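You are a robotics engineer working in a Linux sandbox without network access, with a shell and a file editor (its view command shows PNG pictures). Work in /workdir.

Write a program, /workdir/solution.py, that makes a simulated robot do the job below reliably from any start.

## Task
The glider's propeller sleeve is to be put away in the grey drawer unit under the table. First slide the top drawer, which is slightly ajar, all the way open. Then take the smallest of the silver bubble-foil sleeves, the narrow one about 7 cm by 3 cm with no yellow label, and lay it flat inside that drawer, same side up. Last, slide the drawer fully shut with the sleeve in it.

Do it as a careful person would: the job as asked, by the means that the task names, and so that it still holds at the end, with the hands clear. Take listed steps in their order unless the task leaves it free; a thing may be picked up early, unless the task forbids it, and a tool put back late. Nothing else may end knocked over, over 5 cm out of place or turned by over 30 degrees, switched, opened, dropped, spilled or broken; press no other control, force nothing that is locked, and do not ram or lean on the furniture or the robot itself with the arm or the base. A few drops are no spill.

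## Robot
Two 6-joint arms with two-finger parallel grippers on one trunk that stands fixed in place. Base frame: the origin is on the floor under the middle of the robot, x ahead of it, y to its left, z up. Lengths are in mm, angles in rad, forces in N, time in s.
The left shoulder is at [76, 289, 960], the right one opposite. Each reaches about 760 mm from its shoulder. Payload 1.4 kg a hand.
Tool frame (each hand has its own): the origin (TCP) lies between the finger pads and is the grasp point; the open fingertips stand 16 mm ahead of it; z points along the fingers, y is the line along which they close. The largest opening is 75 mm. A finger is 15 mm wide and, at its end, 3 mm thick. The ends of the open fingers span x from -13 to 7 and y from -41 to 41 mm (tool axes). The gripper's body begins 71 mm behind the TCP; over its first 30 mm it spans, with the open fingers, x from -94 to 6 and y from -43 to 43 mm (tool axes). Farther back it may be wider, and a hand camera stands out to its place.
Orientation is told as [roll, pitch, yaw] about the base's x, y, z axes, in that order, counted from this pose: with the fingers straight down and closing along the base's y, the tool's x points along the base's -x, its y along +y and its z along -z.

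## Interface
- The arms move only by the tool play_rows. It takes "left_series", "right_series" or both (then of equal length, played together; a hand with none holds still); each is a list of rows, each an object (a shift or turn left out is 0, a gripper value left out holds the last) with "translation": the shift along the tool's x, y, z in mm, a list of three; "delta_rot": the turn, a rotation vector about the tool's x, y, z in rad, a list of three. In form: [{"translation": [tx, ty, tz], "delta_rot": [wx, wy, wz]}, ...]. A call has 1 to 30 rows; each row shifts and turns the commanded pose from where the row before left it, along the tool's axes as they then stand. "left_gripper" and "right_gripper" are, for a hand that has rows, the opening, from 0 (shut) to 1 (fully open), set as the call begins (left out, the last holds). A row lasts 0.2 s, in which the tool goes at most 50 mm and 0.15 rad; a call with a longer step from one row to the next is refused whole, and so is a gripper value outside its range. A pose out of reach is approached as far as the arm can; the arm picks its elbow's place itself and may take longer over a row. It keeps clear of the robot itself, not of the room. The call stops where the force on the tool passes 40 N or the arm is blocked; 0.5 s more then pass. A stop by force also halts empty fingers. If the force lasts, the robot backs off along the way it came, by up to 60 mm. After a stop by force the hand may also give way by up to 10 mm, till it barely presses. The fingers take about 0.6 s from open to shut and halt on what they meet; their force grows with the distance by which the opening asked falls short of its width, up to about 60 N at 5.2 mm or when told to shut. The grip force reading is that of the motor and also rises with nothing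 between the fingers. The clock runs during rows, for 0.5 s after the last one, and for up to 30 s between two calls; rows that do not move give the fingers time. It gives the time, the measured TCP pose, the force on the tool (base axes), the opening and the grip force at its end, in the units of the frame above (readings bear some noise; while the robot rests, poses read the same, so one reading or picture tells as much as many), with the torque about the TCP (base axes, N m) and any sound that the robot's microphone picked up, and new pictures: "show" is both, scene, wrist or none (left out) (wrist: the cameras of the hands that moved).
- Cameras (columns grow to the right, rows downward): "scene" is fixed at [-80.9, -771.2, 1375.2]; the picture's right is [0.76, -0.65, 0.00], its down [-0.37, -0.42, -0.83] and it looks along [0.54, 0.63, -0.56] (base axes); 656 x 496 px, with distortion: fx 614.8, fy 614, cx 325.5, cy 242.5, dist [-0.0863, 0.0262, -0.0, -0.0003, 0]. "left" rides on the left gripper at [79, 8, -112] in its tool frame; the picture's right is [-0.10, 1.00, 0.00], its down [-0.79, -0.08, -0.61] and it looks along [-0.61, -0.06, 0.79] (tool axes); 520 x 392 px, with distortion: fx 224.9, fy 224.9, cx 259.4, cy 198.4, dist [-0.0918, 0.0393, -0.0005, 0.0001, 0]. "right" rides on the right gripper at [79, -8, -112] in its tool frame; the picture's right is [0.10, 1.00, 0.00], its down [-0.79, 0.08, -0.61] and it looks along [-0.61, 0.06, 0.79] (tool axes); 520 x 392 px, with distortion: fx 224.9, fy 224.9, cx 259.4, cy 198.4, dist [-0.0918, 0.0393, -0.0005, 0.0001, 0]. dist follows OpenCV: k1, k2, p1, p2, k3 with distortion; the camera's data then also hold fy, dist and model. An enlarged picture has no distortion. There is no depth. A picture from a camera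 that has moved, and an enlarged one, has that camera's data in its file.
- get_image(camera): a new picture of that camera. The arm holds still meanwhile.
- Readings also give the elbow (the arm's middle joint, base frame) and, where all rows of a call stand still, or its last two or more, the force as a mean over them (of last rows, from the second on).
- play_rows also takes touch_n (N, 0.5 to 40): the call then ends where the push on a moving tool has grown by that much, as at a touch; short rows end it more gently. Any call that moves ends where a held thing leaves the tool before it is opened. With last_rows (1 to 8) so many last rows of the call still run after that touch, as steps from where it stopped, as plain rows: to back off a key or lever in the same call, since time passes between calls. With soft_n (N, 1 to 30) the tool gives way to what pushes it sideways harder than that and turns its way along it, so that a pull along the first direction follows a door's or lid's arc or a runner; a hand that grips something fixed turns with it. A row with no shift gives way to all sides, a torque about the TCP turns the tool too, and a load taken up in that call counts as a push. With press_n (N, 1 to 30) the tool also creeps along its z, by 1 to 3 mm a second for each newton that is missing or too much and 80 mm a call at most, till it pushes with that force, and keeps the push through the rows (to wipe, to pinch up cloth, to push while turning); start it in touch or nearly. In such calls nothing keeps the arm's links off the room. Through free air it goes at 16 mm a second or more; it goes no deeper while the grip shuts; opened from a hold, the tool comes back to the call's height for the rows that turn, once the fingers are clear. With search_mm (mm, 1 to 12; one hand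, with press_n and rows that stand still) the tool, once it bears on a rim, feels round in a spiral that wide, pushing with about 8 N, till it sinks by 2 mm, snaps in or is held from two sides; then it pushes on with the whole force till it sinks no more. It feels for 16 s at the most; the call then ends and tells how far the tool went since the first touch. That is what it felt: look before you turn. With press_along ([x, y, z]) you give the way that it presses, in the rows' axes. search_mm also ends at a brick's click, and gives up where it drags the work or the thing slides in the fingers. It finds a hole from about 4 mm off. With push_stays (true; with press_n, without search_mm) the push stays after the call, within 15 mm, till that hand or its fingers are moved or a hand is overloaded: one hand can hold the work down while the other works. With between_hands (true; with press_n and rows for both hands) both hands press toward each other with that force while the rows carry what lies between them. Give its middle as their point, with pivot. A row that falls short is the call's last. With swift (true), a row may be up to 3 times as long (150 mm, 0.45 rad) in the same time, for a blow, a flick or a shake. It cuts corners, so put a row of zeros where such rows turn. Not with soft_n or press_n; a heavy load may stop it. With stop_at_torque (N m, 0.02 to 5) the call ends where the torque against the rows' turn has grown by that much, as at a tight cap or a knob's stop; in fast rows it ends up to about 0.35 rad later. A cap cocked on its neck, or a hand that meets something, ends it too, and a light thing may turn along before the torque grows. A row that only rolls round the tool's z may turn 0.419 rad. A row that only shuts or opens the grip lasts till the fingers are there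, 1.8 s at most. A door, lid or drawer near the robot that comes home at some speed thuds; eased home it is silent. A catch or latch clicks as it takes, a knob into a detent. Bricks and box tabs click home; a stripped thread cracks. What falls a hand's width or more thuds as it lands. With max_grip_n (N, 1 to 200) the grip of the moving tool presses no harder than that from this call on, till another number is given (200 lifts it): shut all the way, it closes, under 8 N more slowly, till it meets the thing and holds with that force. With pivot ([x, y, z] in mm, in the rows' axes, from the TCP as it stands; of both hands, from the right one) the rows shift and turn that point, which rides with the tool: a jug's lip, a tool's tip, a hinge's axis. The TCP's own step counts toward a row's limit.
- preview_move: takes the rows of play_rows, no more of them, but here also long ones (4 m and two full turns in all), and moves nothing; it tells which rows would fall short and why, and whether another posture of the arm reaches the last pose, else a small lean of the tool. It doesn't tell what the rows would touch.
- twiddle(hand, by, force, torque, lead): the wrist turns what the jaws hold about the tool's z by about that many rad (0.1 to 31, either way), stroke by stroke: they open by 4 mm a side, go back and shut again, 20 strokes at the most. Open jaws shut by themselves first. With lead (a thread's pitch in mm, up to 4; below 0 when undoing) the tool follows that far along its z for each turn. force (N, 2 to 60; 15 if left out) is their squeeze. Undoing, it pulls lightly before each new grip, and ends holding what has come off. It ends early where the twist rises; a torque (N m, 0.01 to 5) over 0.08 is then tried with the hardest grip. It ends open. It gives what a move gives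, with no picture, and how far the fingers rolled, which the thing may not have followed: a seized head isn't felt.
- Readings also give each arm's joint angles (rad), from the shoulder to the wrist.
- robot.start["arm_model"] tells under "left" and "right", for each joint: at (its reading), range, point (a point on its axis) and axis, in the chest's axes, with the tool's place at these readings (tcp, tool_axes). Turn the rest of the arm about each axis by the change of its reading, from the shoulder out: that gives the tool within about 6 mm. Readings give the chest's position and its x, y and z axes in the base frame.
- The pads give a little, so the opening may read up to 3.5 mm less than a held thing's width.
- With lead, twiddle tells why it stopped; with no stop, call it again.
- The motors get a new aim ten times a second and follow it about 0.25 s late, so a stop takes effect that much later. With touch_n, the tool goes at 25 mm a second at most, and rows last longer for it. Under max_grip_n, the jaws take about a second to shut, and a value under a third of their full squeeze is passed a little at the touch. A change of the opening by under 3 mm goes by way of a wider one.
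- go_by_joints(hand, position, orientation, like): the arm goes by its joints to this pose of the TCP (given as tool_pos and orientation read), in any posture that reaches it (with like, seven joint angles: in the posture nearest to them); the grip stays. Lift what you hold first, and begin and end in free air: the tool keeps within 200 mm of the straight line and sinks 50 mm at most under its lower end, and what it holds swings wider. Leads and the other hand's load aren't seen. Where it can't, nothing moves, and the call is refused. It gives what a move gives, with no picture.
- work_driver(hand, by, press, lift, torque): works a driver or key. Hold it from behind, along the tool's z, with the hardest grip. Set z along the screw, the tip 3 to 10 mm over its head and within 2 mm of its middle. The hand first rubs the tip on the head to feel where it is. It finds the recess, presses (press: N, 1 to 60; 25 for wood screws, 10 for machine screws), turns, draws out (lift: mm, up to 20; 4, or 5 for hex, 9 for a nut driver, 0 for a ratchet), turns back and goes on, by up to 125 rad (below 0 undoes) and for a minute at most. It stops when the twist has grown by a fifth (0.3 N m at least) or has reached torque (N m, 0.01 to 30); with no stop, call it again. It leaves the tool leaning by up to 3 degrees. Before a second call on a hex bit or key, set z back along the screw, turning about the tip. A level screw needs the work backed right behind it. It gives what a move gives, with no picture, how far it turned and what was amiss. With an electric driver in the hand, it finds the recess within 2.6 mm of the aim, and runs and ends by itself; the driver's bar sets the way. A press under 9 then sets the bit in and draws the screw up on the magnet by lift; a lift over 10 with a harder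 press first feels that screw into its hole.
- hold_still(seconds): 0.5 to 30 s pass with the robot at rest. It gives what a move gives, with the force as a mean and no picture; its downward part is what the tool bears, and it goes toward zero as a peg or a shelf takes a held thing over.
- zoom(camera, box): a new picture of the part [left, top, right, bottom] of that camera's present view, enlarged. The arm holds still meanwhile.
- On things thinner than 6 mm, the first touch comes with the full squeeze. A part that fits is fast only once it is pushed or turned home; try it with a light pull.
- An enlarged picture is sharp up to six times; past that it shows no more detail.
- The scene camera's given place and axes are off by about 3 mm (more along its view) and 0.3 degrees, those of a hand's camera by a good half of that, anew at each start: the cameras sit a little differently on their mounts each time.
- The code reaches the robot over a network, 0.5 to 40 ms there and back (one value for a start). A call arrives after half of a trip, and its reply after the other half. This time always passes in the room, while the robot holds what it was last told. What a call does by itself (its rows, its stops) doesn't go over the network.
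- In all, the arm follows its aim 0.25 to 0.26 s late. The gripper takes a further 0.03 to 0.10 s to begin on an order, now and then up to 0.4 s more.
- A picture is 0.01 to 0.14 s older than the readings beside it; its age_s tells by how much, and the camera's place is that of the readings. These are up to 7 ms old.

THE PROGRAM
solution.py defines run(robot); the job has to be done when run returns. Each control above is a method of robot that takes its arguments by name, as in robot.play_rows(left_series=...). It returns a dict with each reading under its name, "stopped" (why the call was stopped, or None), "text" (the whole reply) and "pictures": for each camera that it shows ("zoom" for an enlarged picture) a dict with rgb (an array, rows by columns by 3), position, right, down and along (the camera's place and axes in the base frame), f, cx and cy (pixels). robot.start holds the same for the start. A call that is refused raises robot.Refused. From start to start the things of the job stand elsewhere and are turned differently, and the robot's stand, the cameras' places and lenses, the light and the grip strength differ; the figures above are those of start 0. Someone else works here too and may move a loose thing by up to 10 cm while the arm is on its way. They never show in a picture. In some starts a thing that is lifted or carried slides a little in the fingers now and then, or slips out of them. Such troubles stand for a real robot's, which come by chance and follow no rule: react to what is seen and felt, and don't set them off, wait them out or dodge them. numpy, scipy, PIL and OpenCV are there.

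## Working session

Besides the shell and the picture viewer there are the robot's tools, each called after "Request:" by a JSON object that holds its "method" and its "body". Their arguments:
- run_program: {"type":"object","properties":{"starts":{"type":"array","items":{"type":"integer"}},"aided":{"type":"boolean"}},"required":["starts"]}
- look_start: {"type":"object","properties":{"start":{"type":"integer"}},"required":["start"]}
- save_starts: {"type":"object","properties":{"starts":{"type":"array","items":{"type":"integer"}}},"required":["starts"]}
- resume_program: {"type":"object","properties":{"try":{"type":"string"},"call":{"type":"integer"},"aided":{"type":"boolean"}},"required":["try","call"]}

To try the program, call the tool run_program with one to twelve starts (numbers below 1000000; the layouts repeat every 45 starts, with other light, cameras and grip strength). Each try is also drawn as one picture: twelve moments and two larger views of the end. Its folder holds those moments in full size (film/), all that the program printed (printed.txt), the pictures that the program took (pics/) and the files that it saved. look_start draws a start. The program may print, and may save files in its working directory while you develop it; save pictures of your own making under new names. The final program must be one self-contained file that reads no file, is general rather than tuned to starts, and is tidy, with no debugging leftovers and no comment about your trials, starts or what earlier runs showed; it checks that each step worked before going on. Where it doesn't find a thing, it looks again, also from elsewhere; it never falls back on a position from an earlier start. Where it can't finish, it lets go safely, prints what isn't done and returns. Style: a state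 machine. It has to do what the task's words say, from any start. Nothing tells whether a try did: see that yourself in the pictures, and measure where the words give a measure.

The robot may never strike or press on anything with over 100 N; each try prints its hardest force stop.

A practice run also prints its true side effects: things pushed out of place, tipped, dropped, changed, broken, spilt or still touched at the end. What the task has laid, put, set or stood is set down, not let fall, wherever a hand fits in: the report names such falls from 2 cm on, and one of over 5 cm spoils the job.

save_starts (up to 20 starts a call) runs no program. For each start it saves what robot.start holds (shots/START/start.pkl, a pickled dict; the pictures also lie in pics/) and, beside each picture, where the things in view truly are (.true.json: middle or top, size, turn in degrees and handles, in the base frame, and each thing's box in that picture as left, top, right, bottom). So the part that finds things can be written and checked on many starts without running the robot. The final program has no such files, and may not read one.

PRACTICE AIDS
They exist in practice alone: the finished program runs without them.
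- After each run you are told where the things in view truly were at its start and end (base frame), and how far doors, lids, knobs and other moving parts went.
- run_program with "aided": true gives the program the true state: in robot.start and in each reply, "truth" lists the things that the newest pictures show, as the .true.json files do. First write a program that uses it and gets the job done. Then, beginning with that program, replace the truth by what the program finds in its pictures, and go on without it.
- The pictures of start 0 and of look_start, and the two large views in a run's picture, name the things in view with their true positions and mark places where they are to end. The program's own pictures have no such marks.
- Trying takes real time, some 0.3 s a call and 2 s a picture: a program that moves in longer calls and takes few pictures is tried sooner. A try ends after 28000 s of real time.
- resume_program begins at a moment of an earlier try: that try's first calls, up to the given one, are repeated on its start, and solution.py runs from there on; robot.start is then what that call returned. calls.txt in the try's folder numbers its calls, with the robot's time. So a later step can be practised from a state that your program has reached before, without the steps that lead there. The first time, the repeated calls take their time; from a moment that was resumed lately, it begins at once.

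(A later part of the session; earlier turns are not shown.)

View /tmp/m042.png

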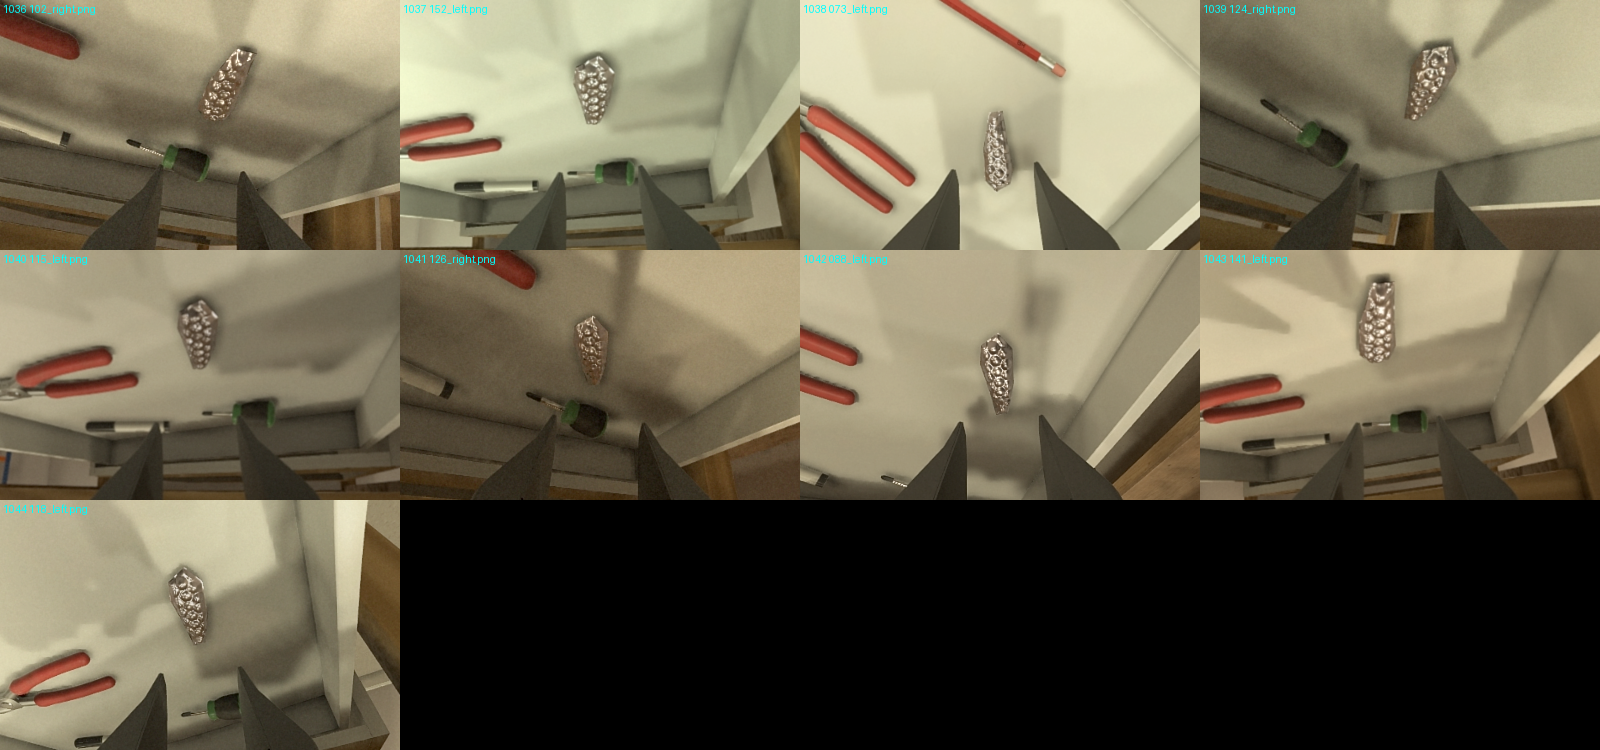

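View /workdir/runs/042_start1036/film.png

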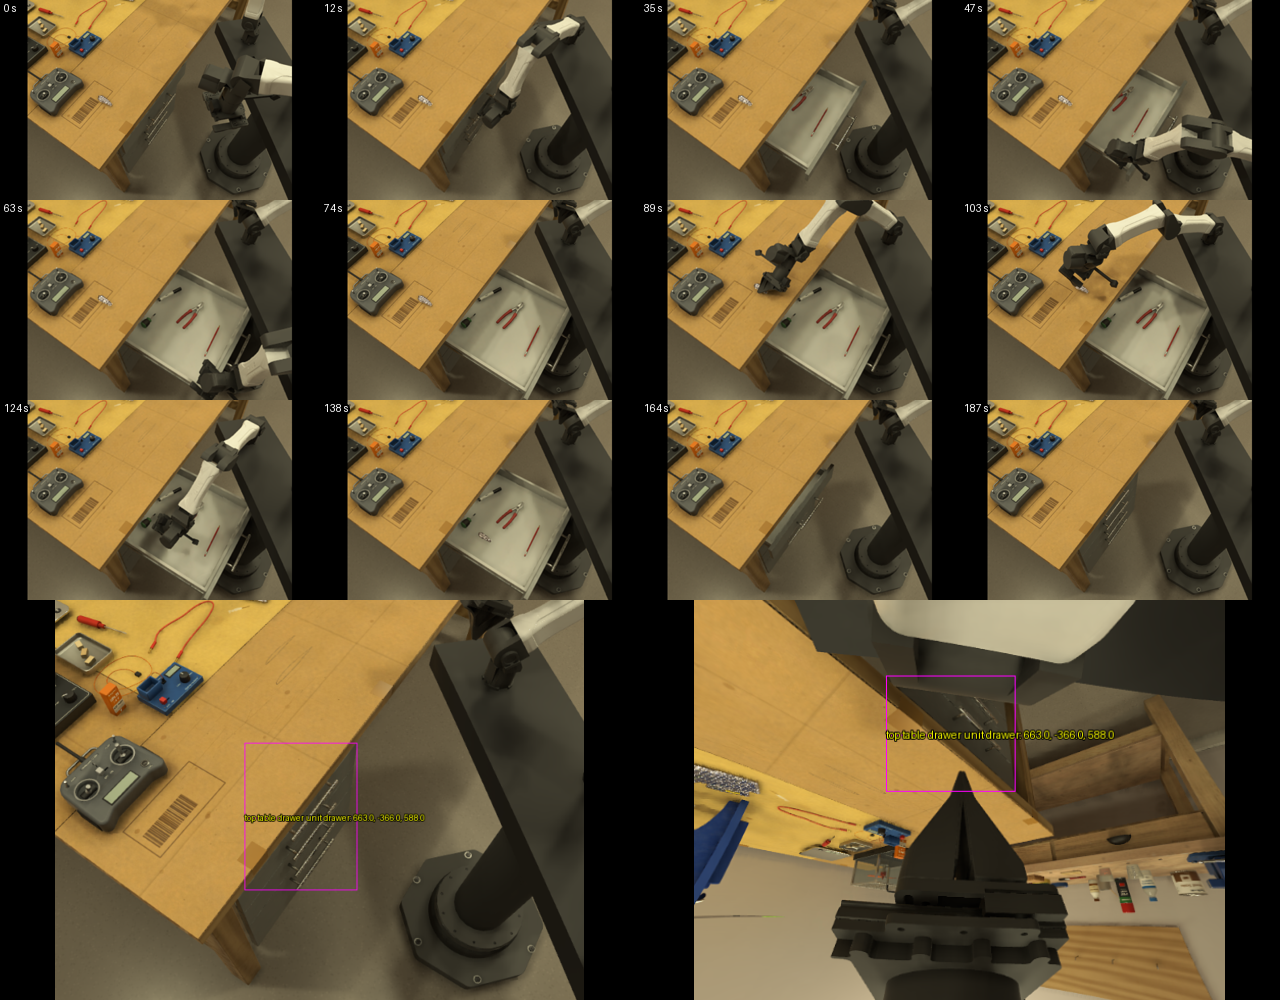

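```bash
cd /workdir/dev; cat p_main.py | head -420
```

```text
# ------------------------------------------------------------------------------- state machine

class Job:
    """Each state is a method that does one step, checks it and returns the next state."""

    def __init__(self, robot):
        self.robot = robot
        self.arms = {hand: Arm(robot, hand) for hand in HANDS}
        self.arm = None
        self.rng = np.random.default_rng(0)
        self.desk = self.sleeve = self.touch = self.spots = self.space = self.laid_at = None
        self.slid = AJAR
        self.missed_holds = []
        self.holding = self.was_lifted = self.confirmed = False
        self.sag = np.zeros(3)
        self.corrections = self.transfers = self.tries_in_drawer = 0
        self.todo = ["open the drawer", "lay the sleeve in the drawer", "shut the drawer"]

    def run(self):
        state, visits = self.survey, Counter()
        try:
            while state:
                visits[state.__name__] += 1
                if visits[state.__name__] > 30:
                    raise Trouble(f"the step '{state.__name__}' keeps failing")
                state = state()
        except (Trouble, self.robot.Refused) as trouble:
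            print(f"Stopped: {trouble}. Not done: {'; '.join(self.todo) or 'park the arm'}.")
            self.let_go()

    # Moving

    def go(self, p, R, opening=None):
        self.go_joints(inverse(self.arm.hand, p, R)[0], opening)

    def go_joints(self, goal, opening=None):
        arm = self.arm
        for _ in range(3):
            arm.restate_aim()
            width = arm.opening if opening is None else opening
            route = find_route(arm.joints(), goal, lambda q: self.desk.clearance(arm.hand, q, width, self.slid),
                               self.rng)
            if arm.travel(route, opening):
                return
        if np.abs(arm.joints() - goal).max() > 0.12:
            raise Trouble("the arm is held up on its way")

    def park(self):
        if self.arm:
            self.go_joints(PARKED)
        self.arm = None

    def use(self, hand):
        if self.arm and self.arm.hand != hand:
            self.park()
        self.arm = self.arms[hand]
        return self.arm

    def rise(self, height):
        """Take the hand up to this height over the planned touch."""
        self.arm.follow([(self.touch.p + self.sag + height * UP, self.arm.aim_R)], 8)
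        self.arm.settle()

    def correct_aim(self, seen):
        """Move the planned touch along with the sleeve; False if it has to be planned anew."""
        shift, swing = seen.centre - self.sleeve.centre, wrap(seen.axis - self.sleeve.axis, np.pi)
        touch = self.touch._replace(p=self.touch.p + shift)
        nearest = within_reach(touch.hand, touch.p, touch.R)
        room = room_for(self.desk, touch.hand, nearest[None], touch.R, touch.opening, self.slid)[0]
        self.sleeve, self.touch = seen, touch
        fits = room > 5 and np.linalg.norm(nearest - touch.p) < 6
        return np.linalg.norm(shift) < (30 if fits else 5) and abs(swing) < 0.3

    def level_jaws(self, picture):
        """Tilt the planned touch by what the picture says it takes to bring both fingertips down together."""
        across = picture["turned"] @ self.arm.R[:, 1]
        if self.touch.pull is None:
            self.touch = self.touch._replace(R=turn(unit(np.cross(across, UP)), -across[2]) @ self.arm.aim_R)

    def still_holds(self):
        self.holding = self.holding and PINCH + 1.5 < self.arm.width < 35
        return self.holding

    def let_go(self):
        """Set down whatever is held, open the hand and take it away."""
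        with contextlib.suppress(Trouble, self.robot.Refused):
            if self.holding:
                self.arm.creep(-UP, 320, 8)
            if self.arm:
                self.arm.grip(max(self.arm.opening, 45), rows=2)
                self.arm.shift(-45 * self.arm.aim_R[:, 2], 10)
            self.park()

    def take_hold(self, stroke):
        """Bring the hand from its stand-off to the drawer and grip; False if it didn't get there."""
        arm = self.arm
        hold = stroke.p if stroke.kind == "panel" else self.see_hold(stroke)
        if hold is None or not arm.follow([(hold + stroke.back, stroke.R), (hold, stroke.R)], 10):
            return False
        if stroke.kind == "panel":
            return True
        if np.linalg.norm(arm.p - hold) > 18:
            return False
        arm.grip(0, max_grip_n=40)
        arm.shift(dot(arm.p - arm.aim_p, stroke.R[:, 1]) * stroke.R[:, 1])
        return 7 < arm.width < 19

    def move_drawer(self, goal, kinds):
        """One stroke toward goal; True once the drawer has come to its end there."""
        stroke = plan_stroke(self.desk, self.slid, goal, kinds, self.arm and self.arm.hand, self.missed_holds)
        arm = self.use(stroke.hand)
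        way = self.desk.inward * (-1 if goal else 1)
        try:
            self.go(stroke.p + stroke.back, stroke.R, stroke.opening)
        except NoWay:
            self.missed_holds.append(stroke.p)
            return False
        ended = False
        if self.take_hold(stroke):
            start = stroke.p + 4 * way if stroke.kind == "panel" else arm.p
            length = max(abs(stroke.end - self.slid) - 25 * stroke.last, 0)
            arm.clicked = False
            if not (arm.shift(min(length, 20) * way, 4) and arm.shift(max(length - 20, 0) * way, 13)):
                ended = bool(arm.reply["stopped"])
            elif stroke.last:
                ended = arm.creep(way, 130, 6.0 if goal else 3.0, lead=52, until_click=not goal)
            arm.shift(-0.8 * dot(arm.aim_p - arm.p, way) * way, 12)
            self.slid = np.clip(self.slid + dot(start - arm.p, self.desk.inward), 0, TRAVEL)
        else:
            self.missed_holds.append(stroke.p)
        arm.grip(stroke.opening)
        arm.shift(stroke.back, 15)
        return ended and abs(self.slid - goal) < 45

    # Seeing

    def picture(self, camera, straight=False):
        if camera == "scene":
            return hide_arms(self.robot.get_image(camera=camera)["pictures"][camera], self.arms.values())
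        arm = self.arms[camera]
        arm.settle()
        picture = hide_hand(self.robot.get_image(camera=camera)["pictures"][camera], arm)
        picture = dict(picture, tcp=arm.p, tool_axes=arm.R, turned=np.eye(3))
        return straighten(picture, self.desk) if straight else picture

    def views(self, xs, ys, z, count):
        """Hand-camera pictures of this grid of points (desk frame), each from another place."""
        targets = self.desk.to_base(plane(xs, ys, z).reshape(-1, 3))
        looks = [(score + 0.3 * (self.arms[hand] is self.arm), hand, p, R)
                 for hand in HANDS for score, p, R in plan_look(self.desk, hand, targets, self.slid)]
        for _ in range(count):
            if not looks:
                return
            _, hand, p, R = max(looks, key=lambda look: look[0])
            looks = [look for look in looks if np.linalg.norm(look[2] - p) > 110]
            self.use(hand)
            with contextlib.suppress(NoWay):
                self.go(p, R, FULL_OPENING)
                yield self.picture(hand, straight=True)

    def see_hold(self, stroke):
        """Where the hand, standing off from the handle or the drawer's wall, sees it; or None."""
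        desk = self.desk
        x, y, z = desk.to_local(stroke.p)
        if stroke.kind == "handle":
            along, across = desk.axes[:, 1], stroke.R[:, 1] * np.sign(stroke.R[2, 1])
            middle = stroke.p
        else:
            along, across = desk.inward, -desk.axes[:, 1] * np.sign(y)
            middle = stroke.p + (WALL_TOP - z) * UP + np.clip(160 - x - self.slid, 0, 50) * along
        for aside in (0, -25, 25):
            if aside:
                self.arm.follow([(stroke.p + stroke.back + 0.4 * aside * across, stroke.R)], 10)
            off = find_ridge(self.picture(stroke.hand), middle + aside * across, along, across, stroke.kind == "handle")
            if off is not None:
                return stroke.p + (aside + off) * across
        return None

    def on_table(self):
        return self.sleeve.centre[2] > TABLE_Z

    def sight(self, find, picture, near, within, least):
        """The sleeve within so many mm of a point, if it is seen surely enough; else None."""
        local = self.desk.to_local(near)
        found = find(picture, self.desk, local - within, local + within)
        return found if found and found.score > least else None

    def sight_from_hand(self, picture, within):
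        """The sleeve seen surely within so many mm of its expected place, or dimly right there; else None."""
        find = find_from_close_by if self.on_table() else find_in_drawer
        return (self.sight(find, picture, self.sleeve.centre, within, 0.6)
                or self.sight(find, picture, self.sleeve.centre, 25, 0.45))

    # States

    def survey(self):
        """Fold both arms out of the way and find the table."""
        for hand in HANDS + HANDS:
            self.arms[hand].swing_to(PARKED)
        self.desk = find_desk(self.picture("scene")) or find_desk(self.picture("scene"))
        return self.open_drawer if self.desk else self.look_around

    def look_around(self):
        """Look for the table with the hands' cameras: for its corner from afar, then for its edge from close by."""
        found = []
        for hand, arm in self.arms.items():
            for heading in (-0.6, 0.0, 0.6):
                arm.swing_to(np.r_[heading, LOOKOUT[1:]])
                picture = self.picture(hand)
                rough = find_desk(picture, 0.07)
                found += filter(None, [rough and find_desk(straighten(picture, rough), 0.07)])
            arm.swing_to(PARKED)
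        if found:
            self.desk = Desk(np.median([desk.origin for desk in found], 0), np.median([desk.yaw for desk in found]))
            for picture in self.views([TABLE_FRONT], np.arange(-150, 151, 50), TABLE_Z, 3):
                if fitted := fit_front_edge(picture, self.desk, 45):
                    self.desk = fitted
                    return self.open_drawer
        raise Trouble("the table is not in sight")

    def open_drawer(self):
        if not self.move_drawer(TRAVEL, ("handle", "wall")):
            return self.open_drawer
        self.todo.pop(0)
        return self.inspect_drawer

    def inspect_drawer(self):
        """Look into the open drawer for room."""
        for picture in self.views(np.arange(130, 351, 55) - self.slid, np.arange(-200, 201, 50), FLOOR_Z, 4):
            self.spots, self.space = find_free_spots(picture, self.desk, self.slid)
            if len(self.spots) >= 20:
                return self.find_sleeve
        raise Trouble("no room is seen in the drawer")

    def find_sleeve(self):
        """Search with the scene camera, then with the hands' cameras; in the drawer too once it was lifted."""
        self.park()
        table = find_on_table, np.array([TABLE_FRONT - 15, -330]), np.array([280, TABLE_LEFT + 15])
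        drawer = find_in_drawer, (FLOOR_X[0] - self.slid, -FLOOR_HALF), (FLOOR_X[1] - 40 - self.slid, FLOOR_HALF)
        searches = [(table, (self.picture("scene") for _ in range(2)))]
        if self.was_lifted:
            xs, ys = np.arange(100, 431, 55) - self.slid, np.arange(-200, 201, 50)
            searches.append((drawer, self.views(xs, ys, FLOOR_Z, 4)))
        for y in (280, 60, -160):
            searches.append((table, self.views([0, 70, 140], y + np.arange(-120, 121, 60), TABLE_Z, 2)))
        for (find, low, high), pictures in searches:
            for picture in pictures:
                found = find(picture, self.desk, low, high)
                if found and found.score > 0.64:
                    self.confirmed = self.sleeve is not None and np.linalg.norm(found.centre - self.sleeve.centre) < 15
                    self.sleeve = found
                    return self.approach
        raise Trouble("the sleeve is not in sight")

    def approach(self):
        """Bring a hand over the sleeve and aim it by what the cameras see from there.

        Where the hand hides the sleeve from them, it is looked for from elsewhere first.
        """
        self.touch = touch = plan_touch(self.desk, self.sleeve, self.slid)
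        self.tries_in_drawer += not self.on_table()
        if not self.on_table() and (touch is None or self.tries_in_drawer > 4):
            return self.leave_fallen
        if touch is None:
            raise Trouble("the sleeve is out of reach")
        arm = self.use(touch.hand)
        self.go(touch.p + touch.rise * UP, touch.R, touch.opening)
        picture = self.picture(touch.hand, straight=self.on_table())
        close = self.sight_from_hand(picture, 120)
        far = None
        if self.on_table():
            far = self.sight(find_on_table, self.picture("scene"), self.sleeve.centre, 120, 0.66)
        seen = fuse(close, far or (self.sleeve if close or self.confirmed else None))
        self.confirmed, self.corrections = False, 0
        if seen is None:
            return self.find_sleeve
        self.sag = UP * (arm.aim_p - picture["tcp"] - (close.eye - picture["position"] if close else 0))
        self.level_jaws(picture)
        return self.touch_down if self.correct_aim(seen) else self.approach

    def touch_down(self):
        """Set the fingertips down by the sleeve, and look once more before a grasp."""
        arm, touch = self.arm, self.touch
        arm.follow([(touch.p + self.sag + rise * UP, touch.R) for rise in (LIFT, 8)], 8)
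        if not arm.creep(-UP, 80, 5):
            return self.approach
        if touch.pull is not None:
            return self.rake
        if not self.on_table() or (touch.p + touch.R @ CAMERA - self.sleeve.centre)[2] < 18:
            return self.pick_up
        picture = self.picture(touch.hand, straight=True)
        picture["position"] = picture["position"] + touch.p - picture["tcp"]
        self.level_jaws(picture)
        seen = self.sight_from_hand(picture, 100)
        self.corrections += 1
        miss = seen.centre - self.sleeve.centre if seen else np.zeros(3)
        if np.hypot(dot(miss, touch.R[:, 1]), 0.4 * np.linalg.norm(miss)) < 6 + 3 * self.corrections:
            return self.pick_up
        self.rise(LIFT)
        return self.touch_down if self.correct_aim(seen) else self.approach

    def rake(self):
        """Draw the sleeve nearer with the shut fingertips."""
        arm, touch = self.arm, self.touch
        arm.shift(7 * UP)
        arm.shift(touch.pull, 9)
        arm.shift(20 * UP - 10 * unit(touch.pull), 10)
        self.touch = touch._replace(p=touch.p + touch.pull)
        self.rise(HOVER + 10)
        picture = self.picture(touch.hand, straight=True)
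        self.sleeve = self.sight(find_from_close_by, picture, self.sleeve.centre + touch.pull / 2, 150, 0.6)
        return self.approach if self.sleeve else self.find_sleeve

    def pick_up(self):
        """Close the jaws on the sleeve, no farther than would tip it on edge, and lift it.

        They close gently until it lies in line with them: pinched hard askew, it would shoot out.
        """
        arm, touch = self.arm, self.touch
        arm.follow([(arm.aim_p + 4 * UP, touch.R)])
        arm.grip(PINCH, rows=8, max_grip_n=3)
        arm.grip(PINCH, rows=6, max_grip_n=10 if arm.width < SLEEVE_WIDTH + 4 else 7)
        self.holding = True
        if self.still_holds():
            self.was_lifted = True
            self.rise(LIFT)
        if self.still_holds():
            is_flat = -touch.R[2, 2] < np.sin(np.radians(STEEP - 12))
            return self.transfer if is_flat and self.transfers < 2 else self.lay_down
        arm.grip(touch.opening)
        self.rise(touch.rise)
        return self.approach

    def transfer(self):
        """Flat fingers don't fit into the drawer: set the sleeve down where steep ones can take it."""
        arm, touch = self.arm, self.touch
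        shift = plan_transfer(self.desk, touch, self.sleeve, self.slid)
        if shift is None:
            return self.lay_down
        self.transfers += 1
        self.touch = touch._replace(p=touch.p + shift)
        if arm.follow([(self.touch.p + self.sag + rise * UP, touch.R) for rise in (LIFT, 8)], 10):
            arm.creep(-UP, 80, 5)
        elif self.still_holds():
            self.touch = touch._replace(p=arm.p + (touch.p - arm.p) * UP)
            arm.creep(-UP, 120, 5)
        arm.grip(touch.opening, rows=3)
        self.holding = False
        self.rise(touch.rise)
        return self.find_sleeve

    def lay_down(self):
        """Carry the sleeve into the drawer, set it down on the floor and let go."""
        arm = self.arm
        paths = (plan_carry(self.desk, self.touch, self.sleeve, self.spots, self.space, self.slid, margin)
                 for margin in (11, 7, 3))
        path = next(filter(None, paths), None)
        if path is None:
            raise Trouble("there is no way into the drawer for the sleeve")
        *lead, over, near, (p, R) = path
        if not arm.follow([(point + self.sag, axes) for point, axes in lead] + [over, near], 22) and self.still_holds():
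            self.go(*near)
        if self.still_holds():
            arm.follow([(p + 10 * UP, R)], 8)
        set_down = self.still_holds() and arm.creep(-UP, 80, 5)
        arm.grip(50, rows=3)
        self.holding = False
        arm.shift(80 * UP, 10)
        self.sleeve, self.laid_at = None, p
        return self.check_sleeve if set_down else self.find_sleeve

    def check_sleeve(self):
        """See that the sleeve lies where it was set down."""
        x, y, _ = self.desk.to_local(self.laid_at)
        around = np.array([-50, 0, 50])
        for picture in itertools.chain([self.picture(self.arm.hand)], self.views(x + around, y + around, FLOOR_Z, 2)):
            if self.sight(find_in_drawer, picture, self.laid_at, 60, 0.45):
                self.todo.pop(0)
                return self.shut_drawer
        return self.find_sleeve

    def leave_fallen(self):
        """The sleeve has slipped into the drawer, where the hand can't take it again."""
        print("Not done: set the sleeve down by hand. It slipped into the drawer and stays where it fell.")
        self.todo.pop(0)
        return self.shut_drawer

    def shut_drawer(self):
        if not self.move_drawer(0.0, ("panel", "wall")):
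            return self.shut_drawer
        self.slid, self.todo = 0.0, []
        return self.finish

    def finish(self):
        self.park()


def run(robot):
    Job(robot).run()
```

```bash
cd /workdir/runs; ls 040_start1015; awk '{$1="";$2="";$3="";print}' 039_*/calls.txt 04[0-2]_*/calls.txt | sort | uniq -c | sort -rn | head -20; cat 040_start1015/pics/090_left.json | head -40; echo; for s in 040_start1015 040_start1023 042_start1037; do ls $s/film | tr '\n' ' '; echo; done
```

```text
calls.txt
film
film.png
pics
printed.txt
solution.py
   4686    play_rows
    627    get_image
    554    hold_still
     25    go_by_joints
{"position": [363.6, 260.6, 757.9], "right": [0.9993, 0.0308, 0.0226], "down": [0.006, -0.7088, 0.7054], "along": [0.0378, -0.7047, -0.7084], "f": 224.9, "cx": 259.4, "cy": 198.4, "fy": 224.9, "dist": [-0.0918, 0.0393, -0.0005, 0.0001, 0], "model": "radial", "age_s": 0.047}
00_0s.png 01_6s.png 02_25s.png 03_41s.png 04_57s.png 05_71s.png 06_84s.png 07_91s.png 08_116s.png 09_133s.png 10_160s.png 11_177s.png 
00_0s.png 01_17s.png 02_34s.png 03_56s.png 04_73s.png 05_96s.png 06_109s.png 07_133s.png 08_158s.png 09_199s.png 10_234s.png 11_281s.png 
00_0s.png 01_12s.png 02_40s.png 03_57s.png 04_69s.png 05_79s.png 06_98s.png 07_119s.png 08_140s.png 09_157s.png 10_201s.png 11_225s.png 
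```

View /workdir/runs/040_start1023/film.png

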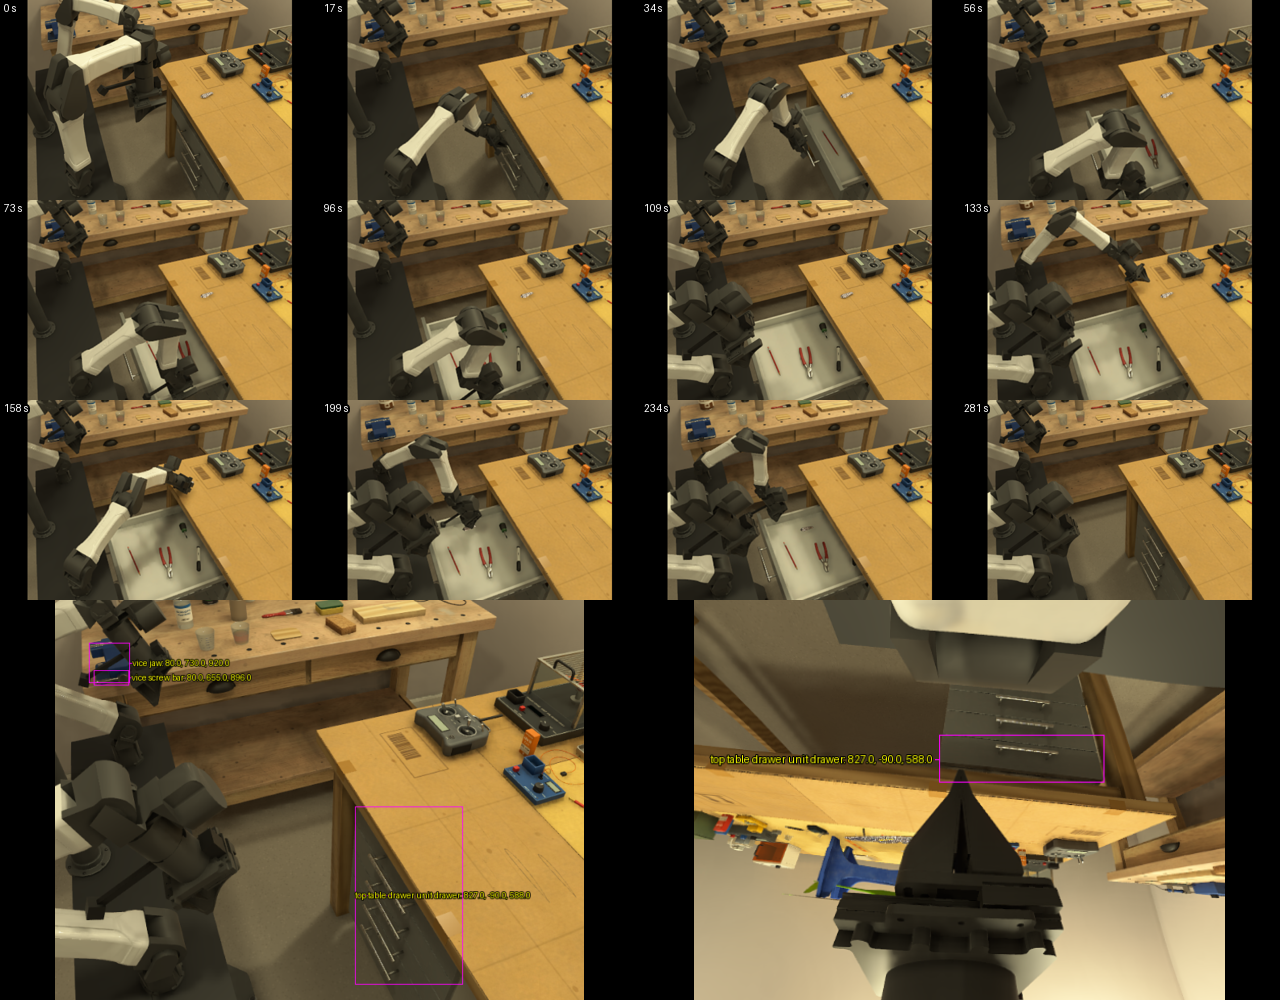

